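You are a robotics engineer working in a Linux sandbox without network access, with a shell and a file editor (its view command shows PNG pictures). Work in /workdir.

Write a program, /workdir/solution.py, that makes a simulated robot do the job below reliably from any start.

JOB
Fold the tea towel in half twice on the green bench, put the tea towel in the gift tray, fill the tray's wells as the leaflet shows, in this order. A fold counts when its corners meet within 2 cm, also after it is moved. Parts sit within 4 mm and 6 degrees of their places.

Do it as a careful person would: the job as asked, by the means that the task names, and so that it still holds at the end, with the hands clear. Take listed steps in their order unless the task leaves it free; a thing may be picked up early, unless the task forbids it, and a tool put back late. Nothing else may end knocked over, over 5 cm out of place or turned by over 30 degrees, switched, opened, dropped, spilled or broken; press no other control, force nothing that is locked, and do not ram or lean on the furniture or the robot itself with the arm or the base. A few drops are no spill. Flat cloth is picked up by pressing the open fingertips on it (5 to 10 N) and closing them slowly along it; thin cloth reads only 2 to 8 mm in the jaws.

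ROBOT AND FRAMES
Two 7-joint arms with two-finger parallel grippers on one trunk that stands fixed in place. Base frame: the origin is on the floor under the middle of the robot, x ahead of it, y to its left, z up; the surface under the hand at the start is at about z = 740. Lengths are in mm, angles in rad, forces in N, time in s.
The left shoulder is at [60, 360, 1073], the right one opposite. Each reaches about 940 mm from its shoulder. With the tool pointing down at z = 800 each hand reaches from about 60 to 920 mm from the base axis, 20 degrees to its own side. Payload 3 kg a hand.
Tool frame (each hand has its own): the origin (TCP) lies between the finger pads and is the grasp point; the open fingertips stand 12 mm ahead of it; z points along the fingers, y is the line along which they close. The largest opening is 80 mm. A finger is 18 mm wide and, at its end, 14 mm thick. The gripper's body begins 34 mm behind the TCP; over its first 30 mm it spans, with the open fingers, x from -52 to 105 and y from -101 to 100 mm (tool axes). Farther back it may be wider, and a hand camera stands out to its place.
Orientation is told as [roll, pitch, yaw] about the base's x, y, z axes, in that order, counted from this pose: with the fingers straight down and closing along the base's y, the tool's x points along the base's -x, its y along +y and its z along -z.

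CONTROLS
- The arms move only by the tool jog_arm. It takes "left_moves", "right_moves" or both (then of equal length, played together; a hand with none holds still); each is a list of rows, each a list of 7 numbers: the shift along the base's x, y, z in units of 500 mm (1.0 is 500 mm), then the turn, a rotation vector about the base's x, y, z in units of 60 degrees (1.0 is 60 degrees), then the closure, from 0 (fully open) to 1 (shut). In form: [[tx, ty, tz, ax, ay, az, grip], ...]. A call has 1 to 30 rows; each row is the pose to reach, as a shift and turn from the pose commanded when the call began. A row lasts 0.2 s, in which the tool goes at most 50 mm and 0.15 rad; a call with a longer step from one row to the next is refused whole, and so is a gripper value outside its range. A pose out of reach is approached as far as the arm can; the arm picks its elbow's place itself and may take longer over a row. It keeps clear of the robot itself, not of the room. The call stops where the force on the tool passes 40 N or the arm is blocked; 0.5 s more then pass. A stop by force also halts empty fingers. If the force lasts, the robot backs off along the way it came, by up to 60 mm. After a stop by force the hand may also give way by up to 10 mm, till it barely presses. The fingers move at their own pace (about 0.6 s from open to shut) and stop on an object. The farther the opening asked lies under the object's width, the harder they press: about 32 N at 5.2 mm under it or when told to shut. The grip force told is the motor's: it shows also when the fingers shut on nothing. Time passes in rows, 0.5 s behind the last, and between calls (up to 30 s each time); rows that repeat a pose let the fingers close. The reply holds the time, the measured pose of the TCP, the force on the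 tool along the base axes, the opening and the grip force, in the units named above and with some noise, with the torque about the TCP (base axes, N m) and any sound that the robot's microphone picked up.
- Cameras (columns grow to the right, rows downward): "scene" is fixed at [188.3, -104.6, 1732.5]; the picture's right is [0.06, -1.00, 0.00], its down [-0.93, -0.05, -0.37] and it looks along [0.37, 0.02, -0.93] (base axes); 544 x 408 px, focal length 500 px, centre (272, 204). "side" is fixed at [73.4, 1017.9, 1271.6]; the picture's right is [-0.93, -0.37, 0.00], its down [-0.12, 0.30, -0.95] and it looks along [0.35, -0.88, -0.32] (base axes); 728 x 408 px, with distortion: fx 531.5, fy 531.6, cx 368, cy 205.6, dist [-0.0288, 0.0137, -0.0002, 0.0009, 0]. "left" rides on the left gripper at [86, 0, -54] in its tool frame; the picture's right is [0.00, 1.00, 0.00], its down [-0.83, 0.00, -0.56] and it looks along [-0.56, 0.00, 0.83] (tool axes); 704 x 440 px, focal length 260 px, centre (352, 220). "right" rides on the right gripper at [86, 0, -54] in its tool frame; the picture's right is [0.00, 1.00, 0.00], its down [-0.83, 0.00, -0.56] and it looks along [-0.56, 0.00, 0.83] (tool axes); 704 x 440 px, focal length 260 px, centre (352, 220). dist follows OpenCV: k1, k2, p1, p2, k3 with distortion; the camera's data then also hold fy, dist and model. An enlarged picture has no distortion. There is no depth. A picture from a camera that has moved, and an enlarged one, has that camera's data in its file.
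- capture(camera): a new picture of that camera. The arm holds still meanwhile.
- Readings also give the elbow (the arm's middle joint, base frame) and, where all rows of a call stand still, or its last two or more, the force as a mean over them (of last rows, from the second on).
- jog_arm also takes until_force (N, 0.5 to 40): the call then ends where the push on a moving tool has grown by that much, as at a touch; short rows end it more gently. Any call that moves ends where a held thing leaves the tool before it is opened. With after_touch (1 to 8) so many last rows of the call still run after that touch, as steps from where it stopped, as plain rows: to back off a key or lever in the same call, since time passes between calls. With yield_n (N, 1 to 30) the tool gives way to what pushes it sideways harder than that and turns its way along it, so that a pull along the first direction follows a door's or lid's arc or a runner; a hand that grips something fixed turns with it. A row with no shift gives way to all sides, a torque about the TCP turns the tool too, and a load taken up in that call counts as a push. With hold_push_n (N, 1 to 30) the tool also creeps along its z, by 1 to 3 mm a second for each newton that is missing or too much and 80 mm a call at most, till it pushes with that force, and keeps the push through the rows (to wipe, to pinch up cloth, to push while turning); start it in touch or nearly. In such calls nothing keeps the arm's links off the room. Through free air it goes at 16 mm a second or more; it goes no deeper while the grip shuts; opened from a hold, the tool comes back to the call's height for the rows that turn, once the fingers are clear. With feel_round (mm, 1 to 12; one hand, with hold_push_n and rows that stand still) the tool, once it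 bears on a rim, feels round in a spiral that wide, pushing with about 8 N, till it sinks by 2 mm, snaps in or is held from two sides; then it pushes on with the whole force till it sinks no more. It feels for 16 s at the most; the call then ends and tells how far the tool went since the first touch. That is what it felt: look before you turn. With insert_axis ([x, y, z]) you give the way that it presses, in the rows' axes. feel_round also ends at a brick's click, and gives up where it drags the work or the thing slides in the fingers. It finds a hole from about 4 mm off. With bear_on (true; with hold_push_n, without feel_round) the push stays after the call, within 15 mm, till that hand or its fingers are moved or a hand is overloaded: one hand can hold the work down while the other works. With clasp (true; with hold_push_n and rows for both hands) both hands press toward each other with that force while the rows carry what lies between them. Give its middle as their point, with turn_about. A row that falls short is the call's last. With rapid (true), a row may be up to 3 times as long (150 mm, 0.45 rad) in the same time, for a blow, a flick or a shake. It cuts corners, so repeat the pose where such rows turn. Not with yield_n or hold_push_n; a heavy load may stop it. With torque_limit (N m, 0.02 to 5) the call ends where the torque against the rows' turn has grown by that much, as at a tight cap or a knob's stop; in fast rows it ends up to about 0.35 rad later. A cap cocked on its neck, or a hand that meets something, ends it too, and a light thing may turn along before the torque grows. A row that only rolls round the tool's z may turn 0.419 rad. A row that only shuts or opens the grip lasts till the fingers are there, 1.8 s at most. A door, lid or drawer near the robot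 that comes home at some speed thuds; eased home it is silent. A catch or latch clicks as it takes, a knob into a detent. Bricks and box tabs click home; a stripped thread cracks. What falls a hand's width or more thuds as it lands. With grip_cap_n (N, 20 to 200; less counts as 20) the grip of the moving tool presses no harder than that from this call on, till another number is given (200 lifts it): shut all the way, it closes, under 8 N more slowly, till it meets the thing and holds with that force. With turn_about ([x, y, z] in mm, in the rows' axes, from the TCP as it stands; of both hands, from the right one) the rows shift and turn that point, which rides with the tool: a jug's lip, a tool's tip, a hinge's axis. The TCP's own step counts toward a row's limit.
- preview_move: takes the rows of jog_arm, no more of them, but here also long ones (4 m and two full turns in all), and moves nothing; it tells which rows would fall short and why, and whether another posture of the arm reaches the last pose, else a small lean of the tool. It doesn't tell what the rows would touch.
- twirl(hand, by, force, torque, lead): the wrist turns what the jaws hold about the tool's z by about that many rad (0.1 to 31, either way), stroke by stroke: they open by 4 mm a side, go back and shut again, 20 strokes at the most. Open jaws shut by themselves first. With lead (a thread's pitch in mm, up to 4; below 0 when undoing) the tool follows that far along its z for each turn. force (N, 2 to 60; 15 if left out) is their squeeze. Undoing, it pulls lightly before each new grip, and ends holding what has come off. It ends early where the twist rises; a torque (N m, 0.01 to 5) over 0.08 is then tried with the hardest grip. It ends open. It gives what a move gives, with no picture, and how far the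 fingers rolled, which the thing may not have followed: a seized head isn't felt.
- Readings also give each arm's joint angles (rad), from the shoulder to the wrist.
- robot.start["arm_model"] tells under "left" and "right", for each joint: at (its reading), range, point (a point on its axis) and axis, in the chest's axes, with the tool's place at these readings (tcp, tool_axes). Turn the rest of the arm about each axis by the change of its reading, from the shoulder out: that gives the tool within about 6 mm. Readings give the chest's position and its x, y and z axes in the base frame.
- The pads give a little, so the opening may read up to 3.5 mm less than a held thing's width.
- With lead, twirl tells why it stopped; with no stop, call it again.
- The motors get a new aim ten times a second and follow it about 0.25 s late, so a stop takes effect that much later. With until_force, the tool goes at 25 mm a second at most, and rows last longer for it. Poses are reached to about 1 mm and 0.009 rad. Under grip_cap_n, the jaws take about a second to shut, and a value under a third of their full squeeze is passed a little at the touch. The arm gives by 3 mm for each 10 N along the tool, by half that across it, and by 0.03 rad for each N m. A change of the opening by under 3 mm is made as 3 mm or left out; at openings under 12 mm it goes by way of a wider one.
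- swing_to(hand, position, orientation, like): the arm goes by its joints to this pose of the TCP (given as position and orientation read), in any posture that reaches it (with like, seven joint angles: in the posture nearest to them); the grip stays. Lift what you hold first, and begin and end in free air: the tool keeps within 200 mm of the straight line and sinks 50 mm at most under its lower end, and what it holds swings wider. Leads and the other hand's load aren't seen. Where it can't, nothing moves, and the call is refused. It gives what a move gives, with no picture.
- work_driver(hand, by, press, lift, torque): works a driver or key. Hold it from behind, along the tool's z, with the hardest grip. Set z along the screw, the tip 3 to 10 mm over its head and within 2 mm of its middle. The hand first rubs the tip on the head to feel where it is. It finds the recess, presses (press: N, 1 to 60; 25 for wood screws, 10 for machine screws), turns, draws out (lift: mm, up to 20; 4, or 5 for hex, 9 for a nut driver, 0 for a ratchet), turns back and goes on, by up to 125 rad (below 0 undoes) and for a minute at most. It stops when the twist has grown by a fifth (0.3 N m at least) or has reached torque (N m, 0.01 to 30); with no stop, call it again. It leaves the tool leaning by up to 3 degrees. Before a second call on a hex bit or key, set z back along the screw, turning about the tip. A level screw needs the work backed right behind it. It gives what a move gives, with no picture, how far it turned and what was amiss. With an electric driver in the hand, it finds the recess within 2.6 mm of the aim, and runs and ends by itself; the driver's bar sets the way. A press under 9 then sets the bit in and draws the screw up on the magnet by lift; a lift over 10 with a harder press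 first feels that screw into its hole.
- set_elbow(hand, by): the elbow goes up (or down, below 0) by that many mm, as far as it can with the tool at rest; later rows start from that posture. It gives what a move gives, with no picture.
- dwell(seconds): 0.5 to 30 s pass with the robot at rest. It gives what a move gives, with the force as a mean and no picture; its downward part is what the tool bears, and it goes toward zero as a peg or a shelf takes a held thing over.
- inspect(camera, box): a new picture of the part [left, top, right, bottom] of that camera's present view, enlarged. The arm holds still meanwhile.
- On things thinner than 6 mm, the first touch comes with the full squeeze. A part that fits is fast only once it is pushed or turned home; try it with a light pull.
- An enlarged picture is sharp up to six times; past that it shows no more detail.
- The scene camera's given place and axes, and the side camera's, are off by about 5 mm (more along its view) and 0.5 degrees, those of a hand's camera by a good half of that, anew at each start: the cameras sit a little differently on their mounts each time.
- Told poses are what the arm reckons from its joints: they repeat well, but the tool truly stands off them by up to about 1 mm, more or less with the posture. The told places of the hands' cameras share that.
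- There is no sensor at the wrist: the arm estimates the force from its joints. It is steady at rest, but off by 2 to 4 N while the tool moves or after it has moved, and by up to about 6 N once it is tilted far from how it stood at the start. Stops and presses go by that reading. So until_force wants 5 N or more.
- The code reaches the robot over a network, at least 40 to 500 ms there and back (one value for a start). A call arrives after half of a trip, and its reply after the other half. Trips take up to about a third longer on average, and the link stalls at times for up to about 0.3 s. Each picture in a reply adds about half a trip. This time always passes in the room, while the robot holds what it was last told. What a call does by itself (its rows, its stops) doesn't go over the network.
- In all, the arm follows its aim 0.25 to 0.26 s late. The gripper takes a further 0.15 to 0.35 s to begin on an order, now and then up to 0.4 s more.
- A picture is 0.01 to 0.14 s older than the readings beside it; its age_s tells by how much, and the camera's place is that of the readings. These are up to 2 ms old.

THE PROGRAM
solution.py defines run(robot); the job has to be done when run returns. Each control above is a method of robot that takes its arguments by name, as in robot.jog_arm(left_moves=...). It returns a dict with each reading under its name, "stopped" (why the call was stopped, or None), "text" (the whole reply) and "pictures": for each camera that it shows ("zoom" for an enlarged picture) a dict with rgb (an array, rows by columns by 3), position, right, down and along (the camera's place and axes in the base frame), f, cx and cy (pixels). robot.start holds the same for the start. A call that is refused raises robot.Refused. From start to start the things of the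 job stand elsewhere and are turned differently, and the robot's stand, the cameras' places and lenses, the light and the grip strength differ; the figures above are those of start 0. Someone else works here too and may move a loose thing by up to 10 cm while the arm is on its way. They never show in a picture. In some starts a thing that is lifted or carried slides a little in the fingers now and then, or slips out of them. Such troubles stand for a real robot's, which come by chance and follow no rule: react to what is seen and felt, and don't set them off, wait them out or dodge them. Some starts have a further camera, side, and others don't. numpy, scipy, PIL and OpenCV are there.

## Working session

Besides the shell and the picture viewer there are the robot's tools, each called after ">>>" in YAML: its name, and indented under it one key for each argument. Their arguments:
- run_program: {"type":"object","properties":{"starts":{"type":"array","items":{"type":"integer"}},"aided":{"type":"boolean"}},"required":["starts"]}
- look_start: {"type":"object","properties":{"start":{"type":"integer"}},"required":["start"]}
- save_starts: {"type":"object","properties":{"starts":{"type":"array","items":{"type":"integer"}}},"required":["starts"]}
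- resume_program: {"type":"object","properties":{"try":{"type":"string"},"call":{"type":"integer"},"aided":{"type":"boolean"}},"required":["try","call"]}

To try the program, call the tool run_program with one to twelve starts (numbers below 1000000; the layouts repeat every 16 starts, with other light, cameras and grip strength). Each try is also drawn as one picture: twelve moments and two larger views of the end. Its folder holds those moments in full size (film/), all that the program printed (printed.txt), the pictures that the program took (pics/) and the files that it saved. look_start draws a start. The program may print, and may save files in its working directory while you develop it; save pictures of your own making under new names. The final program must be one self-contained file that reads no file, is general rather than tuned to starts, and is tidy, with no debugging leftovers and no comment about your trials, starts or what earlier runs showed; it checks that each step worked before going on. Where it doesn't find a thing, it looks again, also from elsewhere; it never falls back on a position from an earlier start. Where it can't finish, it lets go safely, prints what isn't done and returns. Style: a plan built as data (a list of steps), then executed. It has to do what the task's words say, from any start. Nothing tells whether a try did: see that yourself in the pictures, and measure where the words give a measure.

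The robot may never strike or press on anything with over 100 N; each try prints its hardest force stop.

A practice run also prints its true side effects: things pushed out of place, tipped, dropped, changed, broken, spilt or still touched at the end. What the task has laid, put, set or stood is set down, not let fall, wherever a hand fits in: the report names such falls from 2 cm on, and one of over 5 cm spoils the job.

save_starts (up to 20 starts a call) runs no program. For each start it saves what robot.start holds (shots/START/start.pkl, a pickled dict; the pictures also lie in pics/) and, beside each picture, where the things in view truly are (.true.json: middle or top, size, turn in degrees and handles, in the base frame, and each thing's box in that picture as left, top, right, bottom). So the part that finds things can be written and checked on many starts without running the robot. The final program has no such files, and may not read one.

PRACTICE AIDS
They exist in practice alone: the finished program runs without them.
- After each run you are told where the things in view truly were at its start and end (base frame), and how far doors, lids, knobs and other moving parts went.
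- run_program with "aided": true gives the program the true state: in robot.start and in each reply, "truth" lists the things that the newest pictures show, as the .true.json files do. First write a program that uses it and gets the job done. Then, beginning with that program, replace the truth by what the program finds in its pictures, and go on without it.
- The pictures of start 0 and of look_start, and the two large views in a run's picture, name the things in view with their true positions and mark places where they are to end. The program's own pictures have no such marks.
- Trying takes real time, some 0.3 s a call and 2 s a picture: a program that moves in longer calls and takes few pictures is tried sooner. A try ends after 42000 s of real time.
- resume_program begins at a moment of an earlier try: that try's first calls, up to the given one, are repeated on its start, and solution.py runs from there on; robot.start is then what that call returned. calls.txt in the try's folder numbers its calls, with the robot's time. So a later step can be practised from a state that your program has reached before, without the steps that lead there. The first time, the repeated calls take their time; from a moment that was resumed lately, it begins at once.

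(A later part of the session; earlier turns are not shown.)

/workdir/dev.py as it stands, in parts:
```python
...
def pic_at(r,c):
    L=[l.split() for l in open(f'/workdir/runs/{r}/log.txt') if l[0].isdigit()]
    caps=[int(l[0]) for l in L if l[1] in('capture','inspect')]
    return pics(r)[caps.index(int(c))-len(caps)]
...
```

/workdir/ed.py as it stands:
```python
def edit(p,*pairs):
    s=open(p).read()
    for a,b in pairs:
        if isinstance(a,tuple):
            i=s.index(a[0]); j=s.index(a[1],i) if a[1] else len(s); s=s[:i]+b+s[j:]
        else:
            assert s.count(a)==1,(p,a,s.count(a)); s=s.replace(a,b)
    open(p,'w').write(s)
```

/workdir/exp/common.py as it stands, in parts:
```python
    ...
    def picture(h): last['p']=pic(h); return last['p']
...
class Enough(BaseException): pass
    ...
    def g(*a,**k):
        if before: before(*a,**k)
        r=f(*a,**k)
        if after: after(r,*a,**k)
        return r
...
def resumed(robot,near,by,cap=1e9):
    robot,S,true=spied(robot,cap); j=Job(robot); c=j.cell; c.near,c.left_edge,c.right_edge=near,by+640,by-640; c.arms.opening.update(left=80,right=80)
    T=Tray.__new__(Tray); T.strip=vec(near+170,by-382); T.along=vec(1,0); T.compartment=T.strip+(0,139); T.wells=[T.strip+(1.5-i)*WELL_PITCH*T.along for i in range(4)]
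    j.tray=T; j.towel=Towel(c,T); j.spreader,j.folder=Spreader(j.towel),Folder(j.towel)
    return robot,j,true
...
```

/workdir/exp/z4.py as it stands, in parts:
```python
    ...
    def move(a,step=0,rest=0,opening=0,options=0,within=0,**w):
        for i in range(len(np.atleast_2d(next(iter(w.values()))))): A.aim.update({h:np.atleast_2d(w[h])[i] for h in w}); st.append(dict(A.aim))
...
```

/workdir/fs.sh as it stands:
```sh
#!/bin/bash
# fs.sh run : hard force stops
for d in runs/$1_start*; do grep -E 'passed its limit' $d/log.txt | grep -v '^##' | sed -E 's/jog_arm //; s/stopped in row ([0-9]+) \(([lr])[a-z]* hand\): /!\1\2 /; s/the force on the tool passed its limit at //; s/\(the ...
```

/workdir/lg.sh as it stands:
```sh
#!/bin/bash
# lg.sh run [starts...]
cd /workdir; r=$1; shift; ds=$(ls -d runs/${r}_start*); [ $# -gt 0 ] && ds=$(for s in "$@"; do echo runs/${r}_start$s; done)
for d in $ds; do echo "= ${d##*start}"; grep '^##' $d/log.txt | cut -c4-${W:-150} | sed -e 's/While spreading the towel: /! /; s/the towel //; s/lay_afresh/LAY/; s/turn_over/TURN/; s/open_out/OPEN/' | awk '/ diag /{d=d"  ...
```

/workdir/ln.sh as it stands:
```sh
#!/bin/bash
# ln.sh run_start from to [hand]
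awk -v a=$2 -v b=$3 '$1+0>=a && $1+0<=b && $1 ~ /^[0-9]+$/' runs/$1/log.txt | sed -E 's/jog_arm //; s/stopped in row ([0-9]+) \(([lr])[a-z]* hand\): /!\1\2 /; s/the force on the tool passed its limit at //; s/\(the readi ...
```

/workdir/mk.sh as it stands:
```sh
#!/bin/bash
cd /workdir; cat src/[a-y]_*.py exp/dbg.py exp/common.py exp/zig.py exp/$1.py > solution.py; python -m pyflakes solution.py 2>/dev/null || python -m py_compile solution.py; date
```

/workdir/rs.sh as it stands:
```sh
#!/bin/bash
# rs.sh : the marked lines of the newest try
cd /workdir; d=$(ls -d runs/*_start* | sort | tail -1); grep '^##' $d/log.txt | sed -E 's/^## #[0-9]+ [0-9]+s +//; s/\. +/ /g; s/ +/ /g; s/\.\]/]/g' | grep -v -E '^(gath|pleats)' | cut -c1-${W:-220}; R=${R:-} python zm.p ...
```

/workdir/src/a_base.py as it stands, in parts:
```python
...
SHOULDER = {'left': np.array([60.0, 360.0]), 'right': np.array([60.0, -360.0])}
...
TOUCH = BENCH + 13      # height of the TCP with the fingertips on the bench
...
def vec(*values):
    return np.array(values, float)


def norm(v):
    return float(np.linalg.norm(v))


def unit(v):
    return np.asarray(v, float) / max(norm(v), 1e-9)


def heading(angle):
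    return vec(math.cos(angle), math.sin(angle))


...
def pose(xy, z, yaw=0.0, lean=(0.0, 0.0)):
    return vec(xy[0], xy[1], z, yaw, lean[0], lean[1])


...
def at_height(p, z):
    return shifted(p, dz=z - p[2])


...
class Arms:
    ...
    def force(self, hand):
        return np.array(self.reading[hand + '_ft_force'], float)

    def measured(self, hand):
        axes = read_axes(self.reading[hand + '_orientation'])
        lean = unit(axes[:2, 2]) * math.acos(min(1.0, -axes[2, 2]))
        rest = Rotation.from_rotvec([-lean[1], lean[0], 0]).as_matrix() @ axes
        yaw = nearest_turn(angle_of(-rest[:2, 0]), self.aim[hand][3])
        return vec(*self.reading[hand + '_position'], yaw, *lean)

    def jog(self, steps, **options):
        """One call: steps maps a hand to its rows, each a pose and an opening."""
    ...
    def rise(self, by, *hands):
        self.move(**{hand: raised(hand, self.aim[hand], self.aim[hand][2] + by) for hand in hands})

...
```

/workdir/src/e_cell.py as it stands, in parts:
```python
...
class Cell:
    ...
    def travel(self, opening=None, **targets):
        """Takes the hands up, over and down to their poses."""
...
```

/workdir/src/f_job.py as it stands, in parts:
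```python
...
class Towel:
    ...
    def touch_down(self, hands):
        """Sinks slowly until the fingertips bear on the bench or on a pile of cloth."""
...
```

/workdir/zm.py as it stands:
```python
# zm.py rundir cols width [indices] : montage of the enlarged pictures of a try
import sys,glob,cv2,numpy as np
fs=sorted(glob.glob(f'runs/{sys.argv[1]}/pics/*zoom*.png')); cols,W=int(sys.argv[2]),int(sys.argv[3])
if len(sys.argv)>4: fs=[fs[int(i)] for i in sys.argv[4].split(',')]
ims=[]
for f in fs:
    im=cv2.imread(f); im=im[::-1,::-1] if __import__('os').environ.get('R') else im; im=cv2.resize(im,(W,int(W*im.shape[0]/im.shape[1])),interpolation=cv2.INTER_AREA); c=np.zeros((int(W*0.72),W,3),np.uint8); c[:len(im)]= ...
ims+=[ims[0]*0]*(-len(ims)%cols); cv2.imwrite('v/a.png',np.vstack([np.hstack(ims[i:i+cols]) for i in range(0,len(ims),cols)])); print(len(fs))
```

```bash
cd /workdir; W=210 ./ln.sh 135_start100 423 429; W=210 ./ln.sh 135_start92 206 211;  W=210 ./ln.sh 135_start87 297 301; grep -h '^426 ' runs/135_start100/log.txt | cut -c1-600; grep -E '^ *426' runs/135_start100/calls.txt | cut -c1-400; grep -ci 'take_hold>pleat>press' runs/135_start*/log.txt
```

```text
423 take_hem>come_down>follow t=1105  | l [353 546 760] F[-0 -0 0] w54.0 J-0.4,0.3,-0.1,0.6,-2.6 | r [354 128 760] F[-0 -0 -0] w53.8 J0.8,0.6,0.2,-0.3,-0.4
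424 pleat>press>touch_down t=1108 !9l touch| l [353 546 754] F[-0 -2 3] w54.0 J-0.4,0.3,-0.0,0.6,-2.6 | r [354 129 754] F[-1 -1 1] w53.8 J0.8,0.6,0.2,-0.3,-0.4
425 pleat>press>touch_down t=1110  | l [353 546 754] F[0 -1 0] w54.0 J-0.4,0.3,-0.0,0.6,-2.6 | r [354 128 754] F[-1 -2 4] w53.8 J0.8,0.6,0.2,-0.3,-0.4
426 take_hold>pleat>press t=1111 !3l 75 N | l [353 546 754] F[-2 -9 36] w42.0 J-0.4,0.3,-0.0,0.6,-2.6 | r [354 128 755] F[-1 -1 1] w41.2 J0.8,0.6,0.2,-0.3,-0.4
427 take_hold>pleat>set_jaws t=1117  | l [353 547 754] F[-0 -1 2] w2.5 J-0.4,0.3,-0.0,0.6,-2.6 | r [354 129 755] F[-1 -1 0] w3.1 J0.8,0.6,0.2,-0.3,-0.4
428 turn_over>take_hem>take_hold t=1118  | l [353 547 774] F[-0 -1 0] w2.5 J-0.2,0.3,-0.2,0.5,-2.5 | r [354 129 774] F[-3 0 0] w3.1 J0.8,0.6,0.2,-0.3,-0.4
429 turn_over>over_the_edge>follow t=1123  | l [198 546 1002] F[0 -2 0] w2.5 J-0.3,-0.8,-0.5,-0.5,-2.0 | r [198 131 1003] F[-2 -1 -0] w3.1 J0.7,0.0,0.5,0.3,-0.5
206 take_hem>come_down>follow t=504  | l [419 507 760] F[2 -1 0] w46.0 J-0.4,0.3,0.0,-0.1,-1.9 | r [424 118 758] F[1 -0 1] w45.6 J0.8,0.7,0.2,-0.2,-0.5
207 pleat>press>touch_down t=507 !9l touch| l [419 507 754] F[0 -2 4] w46.0 J-0.4,0.4,0.0,-0.1,-1.9 | r [425 119 754] F[1 -0 4] w45.6 J0.8,0.7,0.2,-0.2,-0.5
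208 pleat>press>touch_down t=509  | l [419 507 754] F[1 -2 1] w46.0 J-0.4,0.4,0.0,-0.1,-1.9 | r [424 118 754] F[0 -1 6] w45.6 J0.8,0.7,0.2,-0.2,-0.5
209 take_hold>pleat>press t=510 !3l 76 N | l [420 507 754] F[-0 -1 3] w27.7 J-0.4,0.4,0.0,-0.1,-1.9 | r [425 119 754] F[-0 0 3] w36.7 J0.8,0.7,0.2,-0.2,-0.5
210 take_hold>pleat>set_jaws t=513  | l [420 508 754] F[-0 -1 0] w2.3 J-0.4,0.4,0.0,-0.1,-1.9 | r [425 119 754] F[-0 0 4] w2.7 J0.8,0.7,0.2,-0.2,-0.5
211 lay_afresh>take_hem>take_hold t=514  | l [421 508 776] F[0 -2 -1] w2.3 J-0.5,0.3,0.0,-0.1,-1.9 | r [425 119 775] F[-0 -0 2] w2.7 J0.7,0.6,0.2,-0.2,-0.5
297 take_hem>come_down>follow t=794  | l [401 530 761] F[-2 -1 -0] w54.0 J-0.7,0.3,0.1,-0.5,-1.7 | r [384 112 759] F[0 1 -2] w54.0 J0.8,0.6,0.2,-0.3,-0.4
298 pleat>press>touch_down t=798 !9l touch| l [401 530 754] F[-1 -0 3] w54.0 J-0.7,0.4,0.1,-0.5,-1.7 | r [385 113 754] F[2 2 -2] w54.0 J0.7,0.6,0.2,-0.3,-0.4
299 pleat>press>touch_down t=799  | l [401 530 754] F[-1 -1 -0] w54.0 J-0.7,0.4,0.1,-0.5,-1.7 | r [385 113 754] F[-3 -0 5] w54.0 J0.7,0.6,0.2,-0.3,-0.4
300 take_hold>pleat>press t=801 !3l 69 N | l [401 530 754] F[-3 -2 22] w41.2 J-0.7,0.4,0.1,-0.5,-1.6 | r [384 113 754] F[-1 0 -1] w40.5 J0.7,0.7,0.2,-0.3,-0.4
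301 take_hold>pleat>set_jaws t=808  | l [401 530 754] F[-1 -0 3] w3.0 J-0.7,0.4,0.1,-0.6,-1.6 | r [384 113 755] F[-0 3 -0] w2.5 J0.7,0.6,0.2,-0.3,-0.4
426 jog_arm take_hold>pleat>press t=1111 stopped in row 3 (left hand): the force on the tool passed its limit at 75 N (the readings are from after the stop); the commanded pose is now the measured one | l [353 546 754] F[-2 -9 36] w42.0 J-0.4,0.3,-0.0,0.6,-2.6 | r [354 128 755] F[-1 -1 1] w41.2 J0.8,0.6,0.2,-0.3,-0.4
426 1110.8 s jog_arm
runs/135_start100/log.txt:23
runs/135_start85/log.txt:19
runs/135_start86/log.txt:23
runs/135_start87/log.txt:24
runs/135_start89/log.txt:28
runs/135_start91/log.txt:8
runs/135_start92/log.txt:20
runs/135_start94/log.txt:8
runs/135_start95/log.txt:12
runs/135_start96/log.txt:28
runs/135_start97/log.txt:6
runs/135_start98/log.txt:14
```

```bash
cd /workdir; cat > /tmp/a.py <<'E'
import glob,re,collections,numpy as np
C=collections.Counter()
for f in glob.glob('runs/135_start*/log.txt'):
    L=[l for l in open(f) if re.match(r'\d+ ',l)]
    for i,l in enumerate(L):
        if re.search(r'>press t=',l):
            for h,sh in ('l',(60,360)),('r',(60,-360)):
                m=re.search(r'\| %s \[([^\]]*)\] F\[([^\]]*)\]'%h,L[i-1]); p=np.array(m[1].split(),float); F=float(m[2].split()[2])
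                if p[2]>775: continue
                name={'l':'left','r':'right'}[h]
                touched=any('touch_down' in x and f'({name} hand)' in x for x in L[i-2:i])
                C[h,'near' if np.linalg.norm(p[:2]-sh)<420 else 'far','touchstop' if touched else '-', 'F<2' if F<2 else 'F>=2','SPIKE' if 'passed its limit' in l and f'({name} hand)' in l else '']+=1
for k in sorted(C): print(k,C[k])
E
python /tmp/a.py
```

```text
('l', 'far', '-', 'F<2', '') 47
('l', 'far', '-', 'F>=2', '') 173
('l', 'far', 'touchstop', 'F<2', '') 5
('l', 'far', 'touchstop', 'F>=2', '') 9
('l', 'near', '-', 'F<2', '') 5
('l', 'near', '-', 'F>=2', '') 19
('l', 'near', '-', 'F>=2', 'SPIKE') 3
('l', 'near', 'touchstop', 'F<2', '') 4
('l', 'near', 'touchstop', 'F<2', 'SPIKE') 5
('l', 'near', 'touchstop', 'F>=2', '') 16
('l', 'near', 'touchstop', 'F>=2', 'SPIKE') 1
('r', 'far', '-', 'F<2', '') 15
('r', 'far', '-', 'F>=2', '') 205
('r', 'far', 'touchstop', 'F<2', '') 2
('r', 'far', 'touchstop', 'F>=2', '') 4
```

```bash
cd /workdir; W=330 ./ln.sh 135_start95 448 456 r; grep -h '^452 ' runs/135_start95/log.txt | cut -c100-600; echo; W=330 ./ln.sh 135_start97 296 312 r; grep -h '^301 ' runs/135_start97/log.txt | cut -c100-600;  ./lg.sh 135 97 | tail -14
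```

```text
448 fill_well>seat>lower t=1116 !13r touch| r [535 -281 802] F[0 1 1] w42.5 J2.8,-0.6,-2.4,1.7,-1.6
449 seat>release>set_jaws t=1118  | r [534 -282 802] F[1 1 1] w64.5 J2.8,-0.6,-2.4,1.7,-1.6
450 fill_well>seat>release t=1119  | r [535 -282 872] F[-0 2 -0] w64.5 J2.6,-0.5,-2.2,2.1,-2.0
451 take_stock>survey>travel t=1121  | r [535 -281 872] F[-1 2 -0] w64.5 J2.6,-0.5,-2.2,2.1,-2.0
452 take_stock>survey>travel t=1122  | r [533 -282 945] F[-0 1 -0] w80.0 J2.9,-0.3,-2.6,2.7,-2.6 REACH right hand out of reach, approached as far as the arm can: row 2 (row 2: joint 1, 6 at its end (1 is at the shoulder); short by 12.0 mm and 0.017 rad)
453 let_go>rest>travel t=1124  | r [534 -282 945] F[-0 1 -0] w80.0 J2.9,-0.3,-2.6,2.7,-2.6
454 let_go>rest>travel t=1125  | r [533 -283 953] F[-1 0 -1] w80.0 J2.8,-0.3,-2.5,2.8,-2.7 REACH right hand out of reach, approached as far as the arm can: row 1 (row 1: joint 1, 6 at its end (1 is at the shoulder); short by 20.0 mm and 0.017 rad)
455 swing_to let_go>rest>swing t=1131  | r [420 -330 1080] F[0 2 0] w80.0 J-0.2,-0.6,0.2,0.1,-0.0
456 take_stock>survey>travel t=1132  | r [420 -330 1080] F[0 2 0] w80.0 J-0.2,-0.6,0.2,0.1,-0.0
0,-0.7 | r [533 -282 945] F[-0 1 -0] w80.0 J2.9,-0.3,-2.6,2.7,-2.6 REACH right hand out of reach, approached as far as the arm can: row 2 (row 2: joint 1, 6 at its end (1 is at the shoulder); short by 12.0 mm and 0.017 rad)

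296 fill_well>seat>lower t=691 !3r touch| r [535 -331 824] F[1 0 0] w42.0 J2.6,-0.6,-2.3,1.8,-1.7
297 fill_well>seat t=708  | r [539 -332 815] F[-0 3 6] w42.0 J2.6,-0.6,-2.3,1.7,-1.6
298 seat>release>set_jaws t=710  | r [538 -332 814] F[-0 -0 0] w65.0 J2.6,-0.6,-2.3,1.7,-1.6
299 fill_well>seat>release t=711  | r [538 -332 883] F[0 -0 0] w65.0 J2.5,-0.5,-2.2,2.1,-2.1
300 take_stock>survey>travel t=713  | r [538 -332 882] F[-0 -0 -0] w65.0 J2.5,-0.5,-2.2,2.1,-2.1
301 take_stock>survey>travel t=714  | r [538 -333 949] F[0 0 -1] w80.0 J2.9,-0.3,-2.7,2.8,-2.7 REACH right hand out of reach, approached as far as the arm can: row 2 (row 2: joint 1, 5, 6 at its end (1 is at the shoulder); short by 11.0 mm and 0.0 rad)
302 let_go>rest>travel t=716  | r [538 -333 949] F[0 1 -1] w80.0 J2.9,-0.3,-2.7,2.8,-2.7
303 let_go>rest>travel t=717  | r [536 -333 956] F[-0 0 0] w80.0 J2.8,-0.2,-2.7,2.9,-2.7 REACH right hand out of reach, approached as far as the arm can: row 1 (row 1: joint 1, 5, 6 at its end (1 is at the shoulder); short by 19.0 mm and 0.017 rad)
304 swing_to let_go>rest>swing t=723  | r [420 -330 1080] F[-0 -0 1] w80.0 J-0.2,-0.6,0.2,0.1,-0.0
305 take_stock>survey>travel t=724  | r [420 -330 1080] F[-0 -0 1] w80.0 J-0.2,-0.6,0.2,0.1,-0.0
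306 take_stock>survey>travel t=729  | r [455 -401 1097] F[-0 -0 -0] w80.0 J0.3,-0.7,-0.4,-0.3,-2.4
307 take_stock>survey>travel t=732  | r [462 -415 1100] F[1 -0 1] w80.0 J0.4,-0.8,-0.5,-0.5,-2.8
308 capture fill_well>take_stock>survey
309 take_stock>survey>travel t=735  | r [461 -196 1100] F[-1 -0 -1] w80.0 J0.6,-0.6,-0.2,-0.4,-2.4
310 capture fill_well>take_stock>survey
311 take_stock>survey>travel t=738  | r [670 24 1100] F[1 1 1] w80.0 J0.7,0.4,-0.1,-0.3,-2.4
312 capture fill_well>take_stock>survey
0,-0.8 | r [538 -333 949] F[0 0 -1] w80.0 J2.9,-0.3,-2.7,2.8,-2.7 REACH right hand out of reach, approached as far as the arm can: row 2 (row 2: joint 1, 5, 6 at its end (1 is at the shoulder); short by 11.0 mm and 0.0 rad)
#177 LAY 459x332 a104 k2.1 N-6 F-1 R-8 L-6 z[0,0,0,0] FLAT g[46,46]
#190 first 330x198  GAPS 5 7 [0,4,3] [0,2,7]  g[40,40] p[2.4,2.5]
#212 second 244x177 w175,162 l242,221 GAP 32 [[2,-16,1],[12,14,1],[-7,3,1],[-8,0,4]]  g[80] p[5.8,2.6]
#239  rake [3.7, 3.5] 331
#248 tray 251x182 w180,166 l248,239 GAP 41 [[6,2,5],[13,18,5],[-11,-16,6],[-7,-4,8]] [3. 2.]
#270  lower pocket flask -0.2 up48
#296  lower tea tin 21.7 up48
#301 Could not stand the tea tin in well 2: the right hand stayed 189 mm short: out of reach.
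#320 Could not stand the tea tin in well 2: something is no longer where it was seen.
#338 Could not stand the tea tin in well 2: something is no longer where it was seen.
#356 Could not stand the tea tin in well 2: something is no longer where it was seen.
#374 Could not stand the tea tin in well 2: something is no longer where it was seen.
#392 Could not stand the tea tin in well 2: something is no longer where it was seen.
#394 Not done: stand the tea tin in well 2; stand the copper cup in well 3; stand the copper cup in well 4; take the hands clear
```

```bash
cd /workdir; cat > /tmp/a.py <<'E'
import glob,re,collections,numpy as np
rows=[]
for f in sorted(glob.glob('runs/1[0-5]*_start*/log.txt')):
    L=[l for l in open(f) if re.match(r'\d+ ',l)]
    for i,l in enumerate(L):
        m=re.search(r'row (\d+) \((\w)\w+ hand\): the force on the tool passed its limit at (\d+)',l)
        if m:
            h=m[2]; g=lambda l:re.search(r'\| %s \[([^\]]*)\] F\[([^\]]*)\] w([\d.]+)'%h,l)
            a,b=g(L[i-1]),g(l)
            p=np.array(b[1].split(),float)
            print(f.split('/')[1].replace('start',''),l.split()[0],l.split()[2][-22:],'row',m[1],h,m[3],'r%.0f'%np.linalg.norm(p[:2]-(60,360 if h=='l' else -360)),'z',p[2],'before',a and (a[2].split()[2],a[3]),'after',b[2].split()[2],b[3])
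E
python /tmp/a.py | tail -40
```

```text
107_68 161 take_hold>pleat>press row 9 l 66 r358 z 754.0 before ('4', '45.9') after 16 2.4
107_68 184 smooth>iron>press row 4 l 55 r318 z 754.0 before ('6', '0.0') after 4 0.0
107_68 191 take_hold>pleat>press row 5 l 60 r376 z 754.0 before ('-1', '54.0') after 2 41.0
107_68 205 take_hold>pleat>press row 4 l 56 r316 z 754.0 before ('0', '45.6') after 0 45.6
107_68 212 y_afresh>unpleat>press row 6 l 48 r353 z 755.0 before ('0', '2.4') after 3 3.5
107_68 235 take_hold>pleat>press row 5 l 57 r386 z 754.0 before ('4', '53.5') after 1 33.5
107_68 249 take_hold>pleat>press row 4 l 83 r324 z 754.0 before ('3', '45.9') after 3 45.9
107_68 256 y_afresh>unpleat>press row 4 l 56 r351 z 754.0 before ('0', '2.4') after 2 2.4
107_68 279 take_hold>pleat>press row 5 l 54 r367 z 755.0 before ('4', '54.0') after 1 42.9
107_68 293 take_hold>pleat>press row 4 l 62 r334 z 755.0 before ('1', '46.2') after 1 45.9
107_68 324 take_hold>pleat>press row 4 l 53 r396 z 755.0 before ('9', '54.0') after -1 54.0
107_68 338 take_hold>pleat>press row 3 l 74 r358 z 754.0 before ('13', '45.9') after 1 45.9
107_68 368 take_hold>pleat>press row 5 l 57 r382 z 754.0 before ('4', '54.0') after 1 42.1
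107_68 386 take_hold>pleat>press row 4 l 54 r352 z 755.0 before ('2', '45.9') after -0 45.9
107_68 457 urn_open>unpleat>press row 9 l 43 r584 z 752.0 before ('-0', '2.4') after -0 35.9
107_70 416 take_hold>pleat>press row 5 l 51 r416 z 754.0 before ('1', '54.0') after 4 41.4
107_71 205 take_hold>pleat>press row 5 l 58 r363 z 754.0 before ('7', '45.8') after 2 37.0
107_71 249 take_hold>pleat>press row 5 l 59 r354 z 754.0 before ('6', '45.8') after 1 36.0
107_71 254 take_hold>pleat>press row 5 l 61 r354 z 754.0 before ('1', '56.0') after 0 43.0
107_71 277 take_hold>pleat>press row 6 l 57 r376 z 754.0 before ('3', '53.6') after 0 31.2
107_71 291 take_hold>pleat>press row 4 l 56 r343 z 754.0 before ('2', '45.6') after 2 45.6
107_71 314 take_hold>pleat>press row 5 l 72 r377 z 754.0 before ('5', '53.6') after 1 40.8
107_71 328 take_hold>pleat>press row 5 l 66 r343 z 754.0 before ('2', '46.0') after -1 36.2
107_71 333 take_hold>pleat>press row 4 l 57 r343 z 754.0 before ('6', '56.0') after 2 56.0
107_71 377 take_hold>pleat>press row 5 l 62 r340 z 754.0 before ('0', '45.6') after 2 45.6
107_71 413 take_hold>pleat>press row 9 l 62 r373 z 754.0 before ('5', '45.6') after 36 2.4
107_71 439 take_hold>pleat>press row 6 l 51 r352 z 755.0 before ('0', '74.0') after 1 74.0
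120_76 415 take_hold>pleat>press row 6 l 57 r366 z 754.0 before ('10', '46.0') after 5 9.4
120_81 250 take_hold>pleat>press row 3 l 55 r360 z 755.0 before ('3', '45.7') after 1 35.8
123_56 17 scoop row 3 r 48 r518 z 756.0 before None after 2 3.0
135_100 215 take_hold>pleat>press row 3 l 61 r330 z 755.0 before ('1', '45.9') after 1 36.1
135_100 426 take_hold>pleat>press row 3 l 75 r347 z 754.0 before ('0', '54.0') after 36 42.0
135_87 266 take_hold>pleat>press row 3 l 51 r378 z 754.0 before ('3', '46.4') after 2 36.3
135_87 300 take_hold>pleat>press row 3 l 69 r381 z 754.0 before ('-0', '54.0') after 22 41.2
135_87 326 take_hold>pleat>press row 3 l 69 r338 z 754.0 before ('0', '46.4') after 12 36.4
135_87 495 take_hold>pleat>press row 4 l 49 r372 z 755.0 before ('2', '79.6') after -0 44.2
135_92 209 take_hold>pleat>press row 3 l 76 r389 z 754.0 before ('1', '46.0') after 3 27.7
135_92 262 take_hold>pleat>press row 3 l 75 r342 z 754.0 before ('5', '46.0') after -0 36.3
135_96 396 take_hold>pleat>press row 3 l 57 r362 z 754.0 before ('4', '46.0') after 2 36.1
140_56 5 rake2>follow row 1 r 40 r470 z 762.0 before ('2', '37.6') after 1 37.6
```

```bash
cd /workdir; cat > exp/f1.py <<'E'
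def run(robot):
    import re
    robot,j,true=resumed(robot,230,50); c=j.cell; A=c.arms; T=j.towel
    print([(t['name'],np.round(t.get('middle',t.get('top'))[:2])) for t in robot.start['truth']])
    xy=vec(345,540); h='left'
    def peak(s): m=re.search(r'row (\d+).*limit at (\d+)',s or ''); return f'!{m[2]}@{m[1]}' if m else ('t' if s else '')
    def trial(tag,lean,mode,val,elbow=0):
        out=[]
        for rep in range(2):
            p=pose(xy,TOUCH+7+7*norm(lean),-math.pi/2,lean); A.move(opening=54,rest=1,left=p)
            if elbow and not rep: A.reading.update(robot.set_elbow(hand=h,by=elbow))
            if mode=='push':
                T.touch_down([h]); s=A.jog({h:[(A.aim[h],54)]*12},hold_push_n=val)
            else:
                s=A.move(step=1,rest=12,left=at_height(p,TOUCH-val+7*norm(lean)))
            out.append(f"{peak(s)} F{A.force(h)[2]:.0f} z{A.measured(h)[2]:.1f}")
        print(tag,mode,val,out,np.round(A.reading['left_joint angles'],1))
    c.travel(opening=54,left=pose(xy,TOUCH+20,-math.pi/2))
    o=unit(xy-SHOULDER[h])
    for mode,val in ('push',9),('push',6),('pos',1),('pos',2),('pos',3): trial('up',vec(0,0),mode,val)
    for tag,lean in ('out',0.25*o),('in',-0.25*o),('-y',vec(0,-0.25)),('+y',vec(0,0.25)): trial(tag,lean,'push',9)
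    trial('elbow',vec(0,0),'push',9,-60)
    A.rise(50,h)
E
./mk.sh f1
```

```text
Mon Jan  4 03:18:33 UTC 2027
```

>>> run_program:
  starts: [100]
  aided: true

```text
start 100: the program crashed; ended at 0 s after 0 calls; force stops 0; side effects: none; picture: runs/154_start100/film.png
truly, at the start (base frame, mm): tea towel middle [423.0, 206.0, 757.0], its own corners [[384.0, 123.0, 741.0], [470.0, 92.0, 741.0], [375.0, 312.0, 741.0], [327.0, 231.0, 748.0]], 29% lying open; green bench top [595.0, 50.0, 740.0], turned 90.0 degrees; gift tray top [400.0, -193.0, 744.0], turned 90.0 degrees; copper cup middle [655.0, -164.0, 770.0], turned 138.0 degrees; copper cup middle [638.0, 12.0, 770.0], turned -98.0 degrees; tea tin middle [488.0, -7.0, 775.0], turned 15.0 degrees; pocket flask middle [666.0, -290.0, 820.0], turned -115.0 degrees; gift leaflet middle [842.0, -62.0, 873.0], turned -93.0 degrees; large mug box middle [890.0, -390.0, 840.0], turned -88.0 degrees; gift tray middle [400.0, -230.0, 757.0], turned -90.0 degrees; large mug box middle [890.0, -500.0, 840.0], turned -91.0 degrees
truly, at the end (base frame, mm): tea towel middle [423.0, 206.0, 757.0], its own corners [[384.0, 123.0, 741.0], [470.0, 92.0, 741.0], [375.0, 312.0, 741.0], [327.0, 231.0, 748.0]], 29% lying open; green bench top [595.0, 50.0, 740.0], turned 90.0 degrees; gift tray top [400.0, -193.0, 744.0], turned 90.0 degrees; copper cup middle [655.0, -164.0, 770.0], turned 138.0 degrees; copper cup middle [638.0, 12.0, 770.0], turned -98.0 degrees; tea tin middle [488.0, -7.0, 775.0], turned 15.0 degrees; pocket flask middle [666.0, -290.0, 820.0], turned -115.0 degrees; gift leaflet middle [842.0, -62.0, 873.0], turned -93.0 degrees; large mug box middle [890.0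, -390.0, 840.0], turned -88.0 degrees; gift tray middle [400.0, -230.0, 757.0], turned -90.0 degrees; large mug box middle [890.0, -500.0, 840.0], turned -91.0 degrees
Traceback (most recent call last):
  File "solution.py", line 1838, in run
    print([(t['name'],np.round(t.get('middle',t.get('top'))[:2])) for t in robot.start['truth']])
                               ~~~~~~~~~~~~~~~~~~~~~~~~~~~~^^^^
TypeError: 'NoneType' object is not subscriptable
```

```bash
cd /workdir; W=400 ./rs.sh
```

```text
03:19:10
```

```bash
cd /workdir; sed -i "/print(\[(t\['name'\]/d" exp/f1.py; ./mk.sh f1
```

```text
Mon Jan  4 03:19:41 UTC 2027
```

>>> run_program:
  starts: [100]
  aided: true

```text
start 100: the program ran to its end; ended at 140 s after 57 calls; force stops 1, the hardest at 66 N; side effects: none; picture: runs/155_start100/film.png
truly, at the start (base frame, mm): tea towel middle [423.0, 206.0, 757.0], its own corners [[384.0, 123.0, 741.0], [470.0, 92.0, 741.0], [375.0, 312.0, 741.0], [327.0, 231.0, 748.0]], 29% lying open; green bench top [595.0, 50.0, 740.0], turned 90.0 degrees; gift tray top [400.0, -193.0, 744.0], turned 90.0 degrees; copper cup middle [655.0, -164.0, 770.0], turned 138.0 degrees; copper cup middle [638.0, 12.0, 770.0], turned -98.0 degrees; tea tin middle [488.0, -7.0, 775.0], turned 15.0 degrees; pocket flask middle [666.0, -290.0, 820.0], turned -115.0 degrees; gift leaflet middle [842.0, -62.0, 873.0], turned -93.0 degrees; large mug box middle [890.0, -390.0, 840.0], turned -88.0 degrees; gift tray middle [400.0, -230.0, 757.0], turned -90.0 degrees; large mug box middle [890.0, -500.0, 840.0], turned -91.0 degrees
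truly, at the end (base frame, mm): tea towel middle [423.0, 206.0, 757.0], its own corners [[384.0, 123.0, 741.0], [470.0, 92.0, 741.0], [375.0, 312.0, 741.0], [327.0, 231.0, 748.0]], 29% lying open; green bench top [595.0, 50.0, 740.0], turned 90.0 degrees; gift tray top [400.0, -193.0, 744.0], turned 90.0 degrees; copper cup middle [655.0, -164.0, 770.0], turned 138.0 degrees; copper cup middle [638.0, 12.0, 770.0], turned -98.0 degrees; tea tin middle [488.0, -7.0, 775.0], turned 15.0 degrees; pocket flask middle [666.0, -290.0, 820.0], turned -115.0 degrees; gift leaflet middle [842.0, -62.0, 873.0], turned -93.0 degrees; large mug box middle [890.0, -390.0, 840.0], turned -88.0 degrees; gift tray middle [400.0, -230.0, 757.0], turned -90.0 degrees; large mug box middle [890.0, -500.0, 840.0], turned -91.0 degrees
```

```bash
cd /workdir; W=400 ./rs.sh
```

```text
up push 9 [' F7 z752.4', ' F9 z752.4'] [-0.2 0.4 -0.1 2.8 1 0 -2.9]
up push 6 [' F8 z752.2', ' F4 z752.5'] [-0.2 0.4 -0.1 2.8 1 0 -2.9]
up pos 1 [' F2 z752.2', ' F2 z752.3'] [-0.2 0.4 -0.1 2.8 1 0 -2.9]
up pos 2 [' F4 z752.4', ' F5 z752.4'] [-0.2 0.4 -0.1 2.8 1 0 -2.9]
up pos 3 [' F9 z752.5', ' F9 z752.2'] [-0.3 0.4 -0.1 2.8 0.9 0 -2.9]
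out push 9 [' F10 z756.8', ' F9 z761.8'] [-1.1 0.5 0.7 2.9 0.6 -0.5 -2.7]
in push 9 [' F10 z760.9', ' F8 z761.8'] [ 0 0.3 -0.5 2.7 0.4 0.4 -2.5]
-y push 9 [' F9 z754.4', ' F9 z754.3'] [-0.3 0.3 -0.2 2.7 0.9 0.4 -2.9]
+y push 9 [' F8 z754.2', ' F6 z754.1'] [-0.1 0.4 -0.2 2.8 0.9 -0.2 -2.6]
elbow push 9 [' F11 z752.3', ' F9 z752.4'] [ 0.8 0.7 -1 2.7 1.6 0.6 -3.2]
03:21:44
```

```bash
cd /workdir; ./fs.sh 155; python - <<'E'
from ed import edit
edit('exp/f1.py',("xy=vec(345,540); h='left'","xy=vec(375,312)+38*unit(vec(48,-106)); h='left'"),
("A.move(opening=54,rest=1,left=p)","A.move(opening=24,rest=1,step=3,left=p)"),("[(A.aim[h],54)]*12","[(A.aim[h],24)]*12"),("c.travel(opening=54,left=pose(xy,TOUCH+20,-math.pi/2))","c.travel(opening=24,left=pose(xy,TOUCH+30,0.4)); c.picture(h)"),
("p=pose(xy,TOUCH+7+7*norm(lean),-math.pi/2,lean)","p=pose(xy,TOUCH+9+12*norm(lean),0.4,lean)"),("('pos',1),('pos',2),('pos',3)","('pos',-1),('pos',0),('pos',1),('pos',2)"),
(",('-y',vec(0,-0.25)),('+y',vec(0,0.25))",""),("o=unit(xy-SHOULDER[h])","o=heading(0.4)"))
E
./mk.sh f1
```

```text
100: 26 trial t=70 !3l 66 N | l [339 541 757] F[1 2 3] w54.0 J-0.9,0.4,0.5,0.9,-2.9 | r [638 -241 1065] F[-0 -1 -0] w80.1 J0.1,0.1,0.1,-0.0,0.2
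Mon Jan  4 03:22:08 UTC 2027
```

>>> run_program:
  starts: [100]
  aided: true

```text
start 100: the program ran to its end; ended at 142 s after 50 calls; force stops 0; side effects: none; picture: runs/156_start100/film.png
truly, at the start (base frame, mm): tea towel middle [423.0, 206.0, 757.0], its own corners [[384.0, 123.0, 741.0], [470.0, 92.0, 741.0], [375.0, 312.0, 741.0], [327.0, 231.0, 748.0]], 29% lying open; green bench top [595.0, 50.0, 740.0], turned 90.0 degrees; gift tray top [400.0, -193.0, 744.0], turned 90.0 degrees; copper cup middle [655.0, -164.0, 770.0], turned 138.0 degrees; copper cup middle [638.0, 12.0, 770.0], turned -98.0 degrees; tea tin middle [488.0, -7.0, 775.0], turned 15.0 degrees; pocket flask middle [666.0, -290.0, 820.0], turned -115.0 degrees; gift leaflet middle [842.0, -62.0, 873.0], turned -93.0 degrees; large mug box middle [890.0, -390.0, 840.0], turned -88.0 degrees; gift tray middle [400.0, -230.0, 757.0], turned -90.0 degrees; large mug box middle [890.0, -500.0, 840.0], turned -91.0 degrees
truly, at the end (base frame, mm): tea towel middle [421.0, 209.0, 755.0], its own corners [[384.0, 123.0, 741.0], [470.0, 92.0, 741.0], [368.0, 317.0, 741.0], [308.0, 259.0, 748.0]], 30% lying open; green bench top [595.0, 50.0, 740.0], turned 90.0 degrees; gift tray top [400.0, -193.0, 744.0], turned 90.0 degrees; copper cup middle [655.0, -164.0, 770.0], turned 138.0 degrees; copper cup middle [638.0, 12.0, 770.0], turned -98.0 degrees; tea tin middle [488.0, -7.0, 775.0], turned 15.0 degrees; pocket flask middle [666.0, -290.0, 820.0], turned -115.0 degrees; gift leaflet middle [842.0, -62.0, 873.0], turned -93.0 degrees; large mug box middle [890.0, -390.0, 840.0], turned -88.0 degrees; gift tray middle [400.0, -230.0, 757.0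], turned -90.0 degrees; large mug box middle [890.0, -500.0, 840.0], turned -91.0 degrees
```

```bash
cd /workdir; W=400 ./rs.sh; ./fs.sh 156
```

```text
up push 9 [' F7 z755.4', ' F9 z755.4'] [ 0.2 0.3 0 2.8 -0.2 -0 0.8]
up push 6 [' F6 z755.5', ' F6 z755.8'] [ 0.2 0.3 -0 2.8 -0.2 -0 0.8]
up pos -1 [' F6 z755.6', ' F4 z755.9'] [ 0.2 0.3 -0 2.8 -0.2 -0 0.8]
up pos 0 [' F6 z755.6', ' F7 z755.7'] [ 0.2 0.3 -0 2.8 -0.2 -0 0.8]
up pos 1 [' F12 z755.2', ' F3 z755.7'] [ 0.2 0.3 0 2.8 -0.2 -0 0.8]
up pos 2 [' F3 z756.2', ' F4 z755.9'] [ 0.2 0.3 -0 2.8 -0.2 -0 0.8]
out push 9 [' F6 z756.9', ' F9 z756.7'] [ 0.8 0.4 -0.4 2.9 0 -0.3 0.8]
in push 9 [' F7 z757.0', ' F9 z756.8'] [-0.3 0.3 0.4 2.7 -0 0.3 0.5]
elbow push 9 [' F8 z755.3', ' F9 z755.3'] [-1.1 0.7 1 2.7 -1.5 0.5 1.7]
03:31:32
```

```bash
cd /workdir; W=130 ./ln.sh 135_start95 434 448 r; echo; W=130 ./ln.sh 135_start97 283 297 r; grep -c . /dev/null; python - <<'E'
import glob,re
for f in sorted(glob.glob('/workdir/runs/135_start*/log.txt')):
    o=[]
    for l in open(f):
        if re.search(r'(seat|set_aside)>release t=',l): o.append(('S' if 'seat' in l else 'a')+re.findall(r'J([-\d.,]+)',l)[1].split(',')[2])
    print(f.split('/')[3],*o)
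E
```

```text
434 take_stock>survey>travel t=1083  | r [669 -153 1100] F[0 2 0] w79.6 J0.6,0.1,-0.3,-0.2,-2.7
435 capture fill_well>take_stock>survey
436 take_stock>survey>travel t=1086  | r [668 -373 1100] F[-1 1 1] w79.6 J0.4,-0.0,-0.4,0.0,-3.1
437 capture fill_well>take_stock>survey
438 swing_to survey>untwist>swing t=1090  | r [668 -373 1100] F[-1 1 1] w79.6 J0.4,-0.0,-0.4,0.0,-3.1
439 seat>pinpoint>travel t=1095  | r [553 -297 1016] F[1 2 0] w79.6 J0.3,-0.1,-0.2,-0.0,-0.4
440 seat>pinpoint>travel t=1098  | r [530 -283 940] F[1 1 0] w79.6 J0.3,-0.0,-0.1,-0.0,0.1
441 capture fill_well>seat>pinpoint
442 bring>pinpoint>travel t=1101  | r [391 -469 898] F[-1 1 1] w64.5 J0.1,-0.3,-0.4,-0.2,-0.2
443 capture seat>bring>pinpoint
444 fill_well>seat>bring t=1104  | r [394 -466 830] F[0 2 -0] w64.5 J1.6,-0.2,-2.0,0.0,-0.5
445 fill_well>seat>bring t=1106  | r [394 -466 798] F[-0 1 1] w64.5 J2.0,-0.3,-2.4,0.3,-0.7
446 seat>bring>set_jaws t=1108  | r [394 -466 798] F[-0 1 0] w42.5 J2.0,-0.3,-2.4,0.3,-0.7
447 fill_well>seat>bring t=1113  | r [534 -281 846] F[0 1 0] w42.5 J2.6,-0.6,-2.2,1.9,-1.9
448 fill_well>seat>lower t=1116 !13r touch| r [535 -281 802] F[0 1 1] w42.5 J2.8,-0.6,-2.4,1.7,-1.6

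283 take_stock>survey>travel t=662  | r [670 -416 1101] F[0 -1 -2] w79.6 J0.4,-0.0,-0.5,0.1,-3.2
284 capture fill_well>take_stock>survey
285 swing_to survey>untwist>swing t=665  | r [671 -416 1100] F[1 -1 -2] w79.6 J0.4,0.0,-0.5,0.1,-3.2
286 seat>pinpoint>travel t=671  | r [554 -344 1015] F[-2 -1 -0] w79.6 J0.3,-0.1,-0.3,-0.0,-0.4
287 seat>pinpoint>travel t=673  | r [532 -329 940] F[0 -2 -0] w79.6 J0.3,-0.0,-0.2,-0.0,0.1
288 capture fill_well>seat>pinpoint
289 bring>pinpoint>travel t=676  | r [394 -510 899] F[0 1 2] w64.6 J0.0,-0.2,-0.5,-0.2,-0.2
290 capture seat>bring>pinpoint
291 fill_well>seat>bring t=679  | r [392 -511 830] F[0 -0 0] w64.6 J1.5,-0.2,-2.0,0.2,-0.6
292 fill_well>seat>bring t=681  | r [391 -511 799] F[-0 1 -0] w64.6 J1.9,-0.3,-2.4,0.3,-0.8
293 seat>bring>set_jaws t=683  | r [391 -511 799] F[-0 1 0] w42.0 J1.9,-0.3,-2.4,0.3,-0.8
294 fill_well>seat>bring t=688  | r [534 -332 846] F[-1 1 -1] w42.0 J2.6,-0.5,-2.3,1.9,-1.9
295 fill_well>seat>lower t=690 !8r touch| r [535 -331 824] F[0 1 0] w42.0 J2.6,-0.6,-2.3,1.9,-1.7
296 fill_well>seat>lower t=691 !3r touch| r [535 -331 824] F[1 0 0] w42.0 J2.6,-0.6,-2.3,1.8,-1.7
297 fill_well>seat t=708  | r [539 -332 815] F[-0 3 6] w42.0 J2.6,-0.6,-2.3,1.7,-1.6
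0
135_start100 a0.2 a0.0
135_start85 a-0.2 a0.0 a0.8 a0.1
135_start86 a-0.1 a-0.3 a0.2 a0.1
135_start87 a-0.4 a-0.3 a-0.4 a-0.1
135_start89 a-0.2 a-0.3 a-0.5 a-0.4
135_start91 a-0.4 a-0.8 a-0.1 S-0.1 S-0.2 S0.2 S0.7
135_start92 a-0.7 a-0.5 a-0.3 a-0.3
135_start94 a-0.3 a-0.1 a-0.5 a0.1 S-0.1 S-0.6 S0.2 S0.2
135_start95 a-0.9 a-1.1 a-1.0 a-0.4 S-0.3 S-2.2 S0.0 S0.2
135_start96 a-0.3 a0.0 a0.0 S-0.1 S-0.2 S0.2 S1.0
135_start97 a-1.1 a-1.1 a-0.3 S-0.4 S-2.2
135_start98 a-0.4 a-0.3 a0.7 S-0.1 S-0.6 S0.0 S0.2
```

```bash
cd /workdir; ls runs/135_start97 runs/135_start97/film; ls runs/135_start97/pics | sed -n '1,400p' | grep -E '^(28[0-9]|29[0-9]|30[0-9]|31[0-9]|320)_' | tr '\n' ' '; cat dev.py | head -40
```

```text
runs/135_start97:
calls.txt
film
film.png
log.txt
pics
printed.txt
solution.py
views.png

runs/135_start97/film:
00_0s.png
01_39s.png
02_62s.png
03_100s.png
04_151s.png
05_224s.png
06_279s.png
07_387s.png
08_544s.png
09_713s.png
10_792s.png
11_904s.png
291_right.json 291_right.png 292_right.json 292_right.png 293_zoom.json 293_zoom.png 296_right.json 296_right.png 299_right.json 299_right.png 301_right.json 301_right.png 303_right.json 303_right.png 305_right.json 305_right.png 309_right.json 309_right.png 311_right.json 311_right.png import glob,re,os,sys,json
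from common import load_pic, sheet, truth
import numpy as np, cv2
for f in sorted(glob.glob('/workdir/src/[a-y]_*.py')): exec(compile(open(f).read(),f,'exec'))
def pics(run,name=''):
    return [f for f in sorted(glob.glob(f'/workdir/runs/{run}/pics/*.png')) if name in os.path.basename(f)]
def P(f,opening=80): return Picture(load_pic(f),opening)
def rgb_top(p,v,z=742):
    at=(p.pixels(np.dstack([v.xy,np.full(v.xy.shape[:2],z)]))-0.5).clip(-9999,9999).astype(np.float32)
    return cv2.remap(np.ascontiguousarray(p.rgb),at,None,cv2.INTER_LINEAR)
def outline(im,m,c=(255,0,0)):
    im=np.ascontiguousarray(im); cs,_=cv2.findContours(m.astype(np.uint8),cv2.RETR_LIST,cv2.CHAIN_APPROX_NONE); cv2.drawContours(im,cs,-1,c,1); return im
def mark(im,v,xy,c=(255,255,0),r=3):
    i=(np.asarray(xy)[:2]-v.low)/v.step; cv2.circle(im,(int(round(i[1])),int(round(i[0]))),int(r),c,1)
def up(im,text=''):
    im=np.ascontiguousarray(im[::-1,::-1]); cv2.putText(im,text,(3,14),0,0.45,(255,255,0)); return im
def tr(s,name): return [t for t in truth(s%16) if t['name']==name]
def pic_at(r,c):
    L=[l.split() for l in open(f'/workdir/runs/{r}/log.txt') if l[0].isdigit()]
    caps=[int(l[0]) for l in L if l[1] in('capture','inspect')]
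    return pics(r)[caps.index(int(c))-len(caps)]
def bench_of(r):
    t=tr(int(r.split('start')[1]),'green bench')[0]['top']; return t[0]-365,t[1]
def dpics(s,run='028'):
    return [f for f in sorted(glob.glob(f'/workdir/data/{run}_start{s}/pics/*.png')) if not os.path.basename(f).startswith('000')]
DS=[1,2,3,5,7,8,10,11,12,14]
```

```bash
cd /workdir; W=110 ./ln.sh 135_start97 313 322 r; python - <<'E'
from dev import *
ims=[cv2.imread(pic_at('135_start97',c)) for c in (288,290,308,320)]
ims=[cv2.resize(i,(563,352)) for i in ims]
cv2.imwrite('v/a.png',np.vstack([np.hstack(ims[:2]),np.hstack(ims[2:])]))
E
```

```text
313 take_stock>survey>travel t=741  | r [671 -196 1100] F[-0 0 -1] w80.0 J0.4,0.1,-0.2,-0.2,-2.8
314 capture fill_well>take_stock>survey
315 take_stock>survey>travel t=744  | r [671 -417 1100] F[-1 0 0] w80.0 J0.2,-0.0,-0.3,0.1,-3.2
316 capture fill_well>take_stock>survey
317 swing_to survey>untwist>swing t=746  | r [671 -417 1100] F[-1 0 0] w80.0 J0.2,-0.0,-0.3,0.1,-3.2
318 seat>pinpoint>travel t=751  | r [576 -347 1019] F[1 -1 -1] w80.0 J0.2,-0.1,-0.2,-0.0,-0.5
319 seat>pinpoint>travel t=754  | r [554 -330 940] F[1 -0 1] w80.0 J0.2,0.0,-0.1,0.0,0.1
320 capture fill_well>seat>pinpoint
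321 let_go>rest>travel t=756  | r [554 -330 940] F[1 -0 1] w80.0 J0.2,0.0,-0.1,0.0,0.1
322 let_go>rest>travel t=758  | r [420 -330 1080] F[-0 -0 -1] w80.0 J0.2,-0.6,-0.1,-0.1,0.1
```

View /workdir/v/a.png

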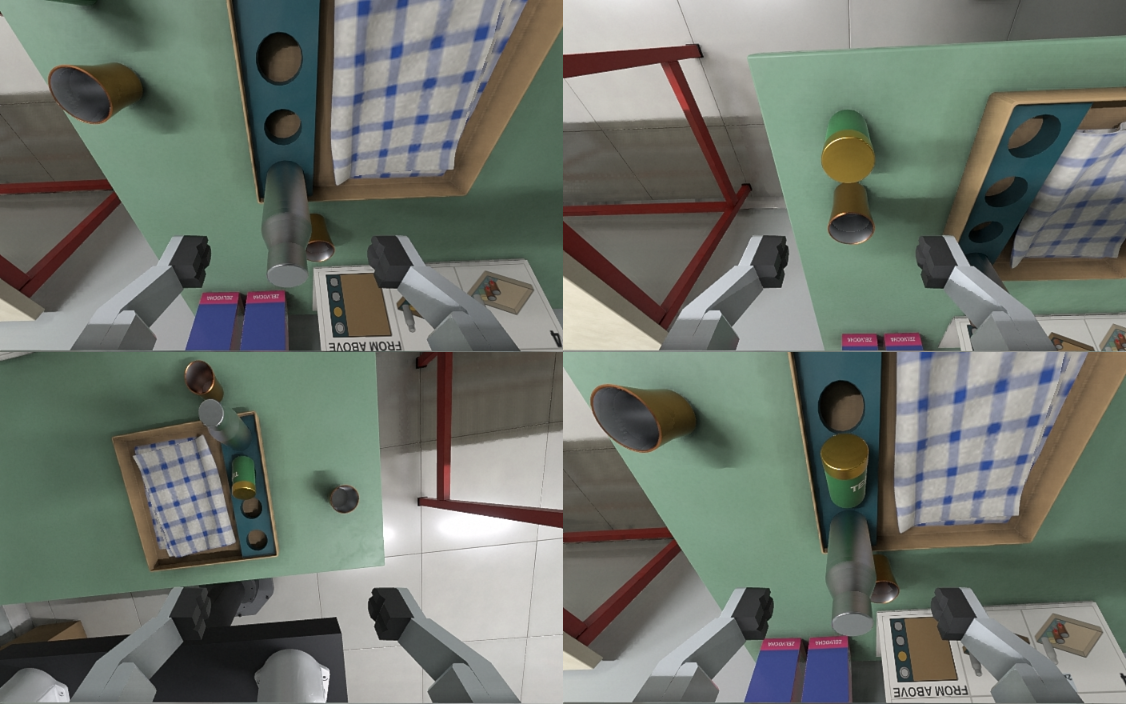

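```bash
cd /workdir; cat > /tmp/a.py <<'E'
import glob,re,collections
C=collections.Counter()
for f in sorted(glob.glob('runs/*_start*/log.txt')):
    L=open(f).read().split('\n')
    for i,l in enumerate(L):
        m=re.search(r'lower (\w+) (\w+) ([-\d.]+)',l)
        if m and 'seat' in ' '.join(L[i-3:i]):
            s=float(m[3]); C[m[2],s>3]+=1
            if s>3:
                prev=[x for x in L[i-3:i] if 'seat>lower' in x][-1]; nxt=[x for x in L[i+1:i+4] if re.match(r'\d',x)][0]
                g=lambda x:re.search(r'\| r (\[[^\]]*\]) F(\[[^\]]*\]) w([\d.]+) J([-\d.,]+)',x)
                print(f.split('/')[1],m[2],s,g(prev) and g(prev).groups(),'->',g(nxt) and g(nxt).groups()[:3])
print(C)
E
python /tmp/a.py
```

```text
107_start61 tin 27.1 ('[535 -434 830]', '[-2 -0 1]', '41.8', '2.5,-0.3,-2.8,-0.7,0.3') -> ('[533 -431 821]', '[1 -1 1]', '41.8')
107_start63 cup 17.1 ('[399 -281 812]', '[-2 -0 -0]', '50.0', '0.2,0.1,0.0,-0.0,0.2') -> ('[400 -282 794]', '[-3 -2 -2]', '49.7')
135_start97 tin 21.7 ('[535 -331 824]', '[1 0 0]', '42.0', '2.6,-0.6,-2.3,1.8,-1.7') -> ('[539 -332 815]', '[-0 3 6]', '42.0')
135_start98 cup 28.4 ('[498 -332 823]', '[-0 -1 -1]', '48.1', '0.2,0.2,-0.1,0.1,0.1') -> ('[494 -333 814]', '[-4 -6 8]', '48.1')
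Counter({('cup', False): 29, ('flask', False): 17, ('tin', False): 15, ('tin', True): 2, ('cup', True): 2})
```

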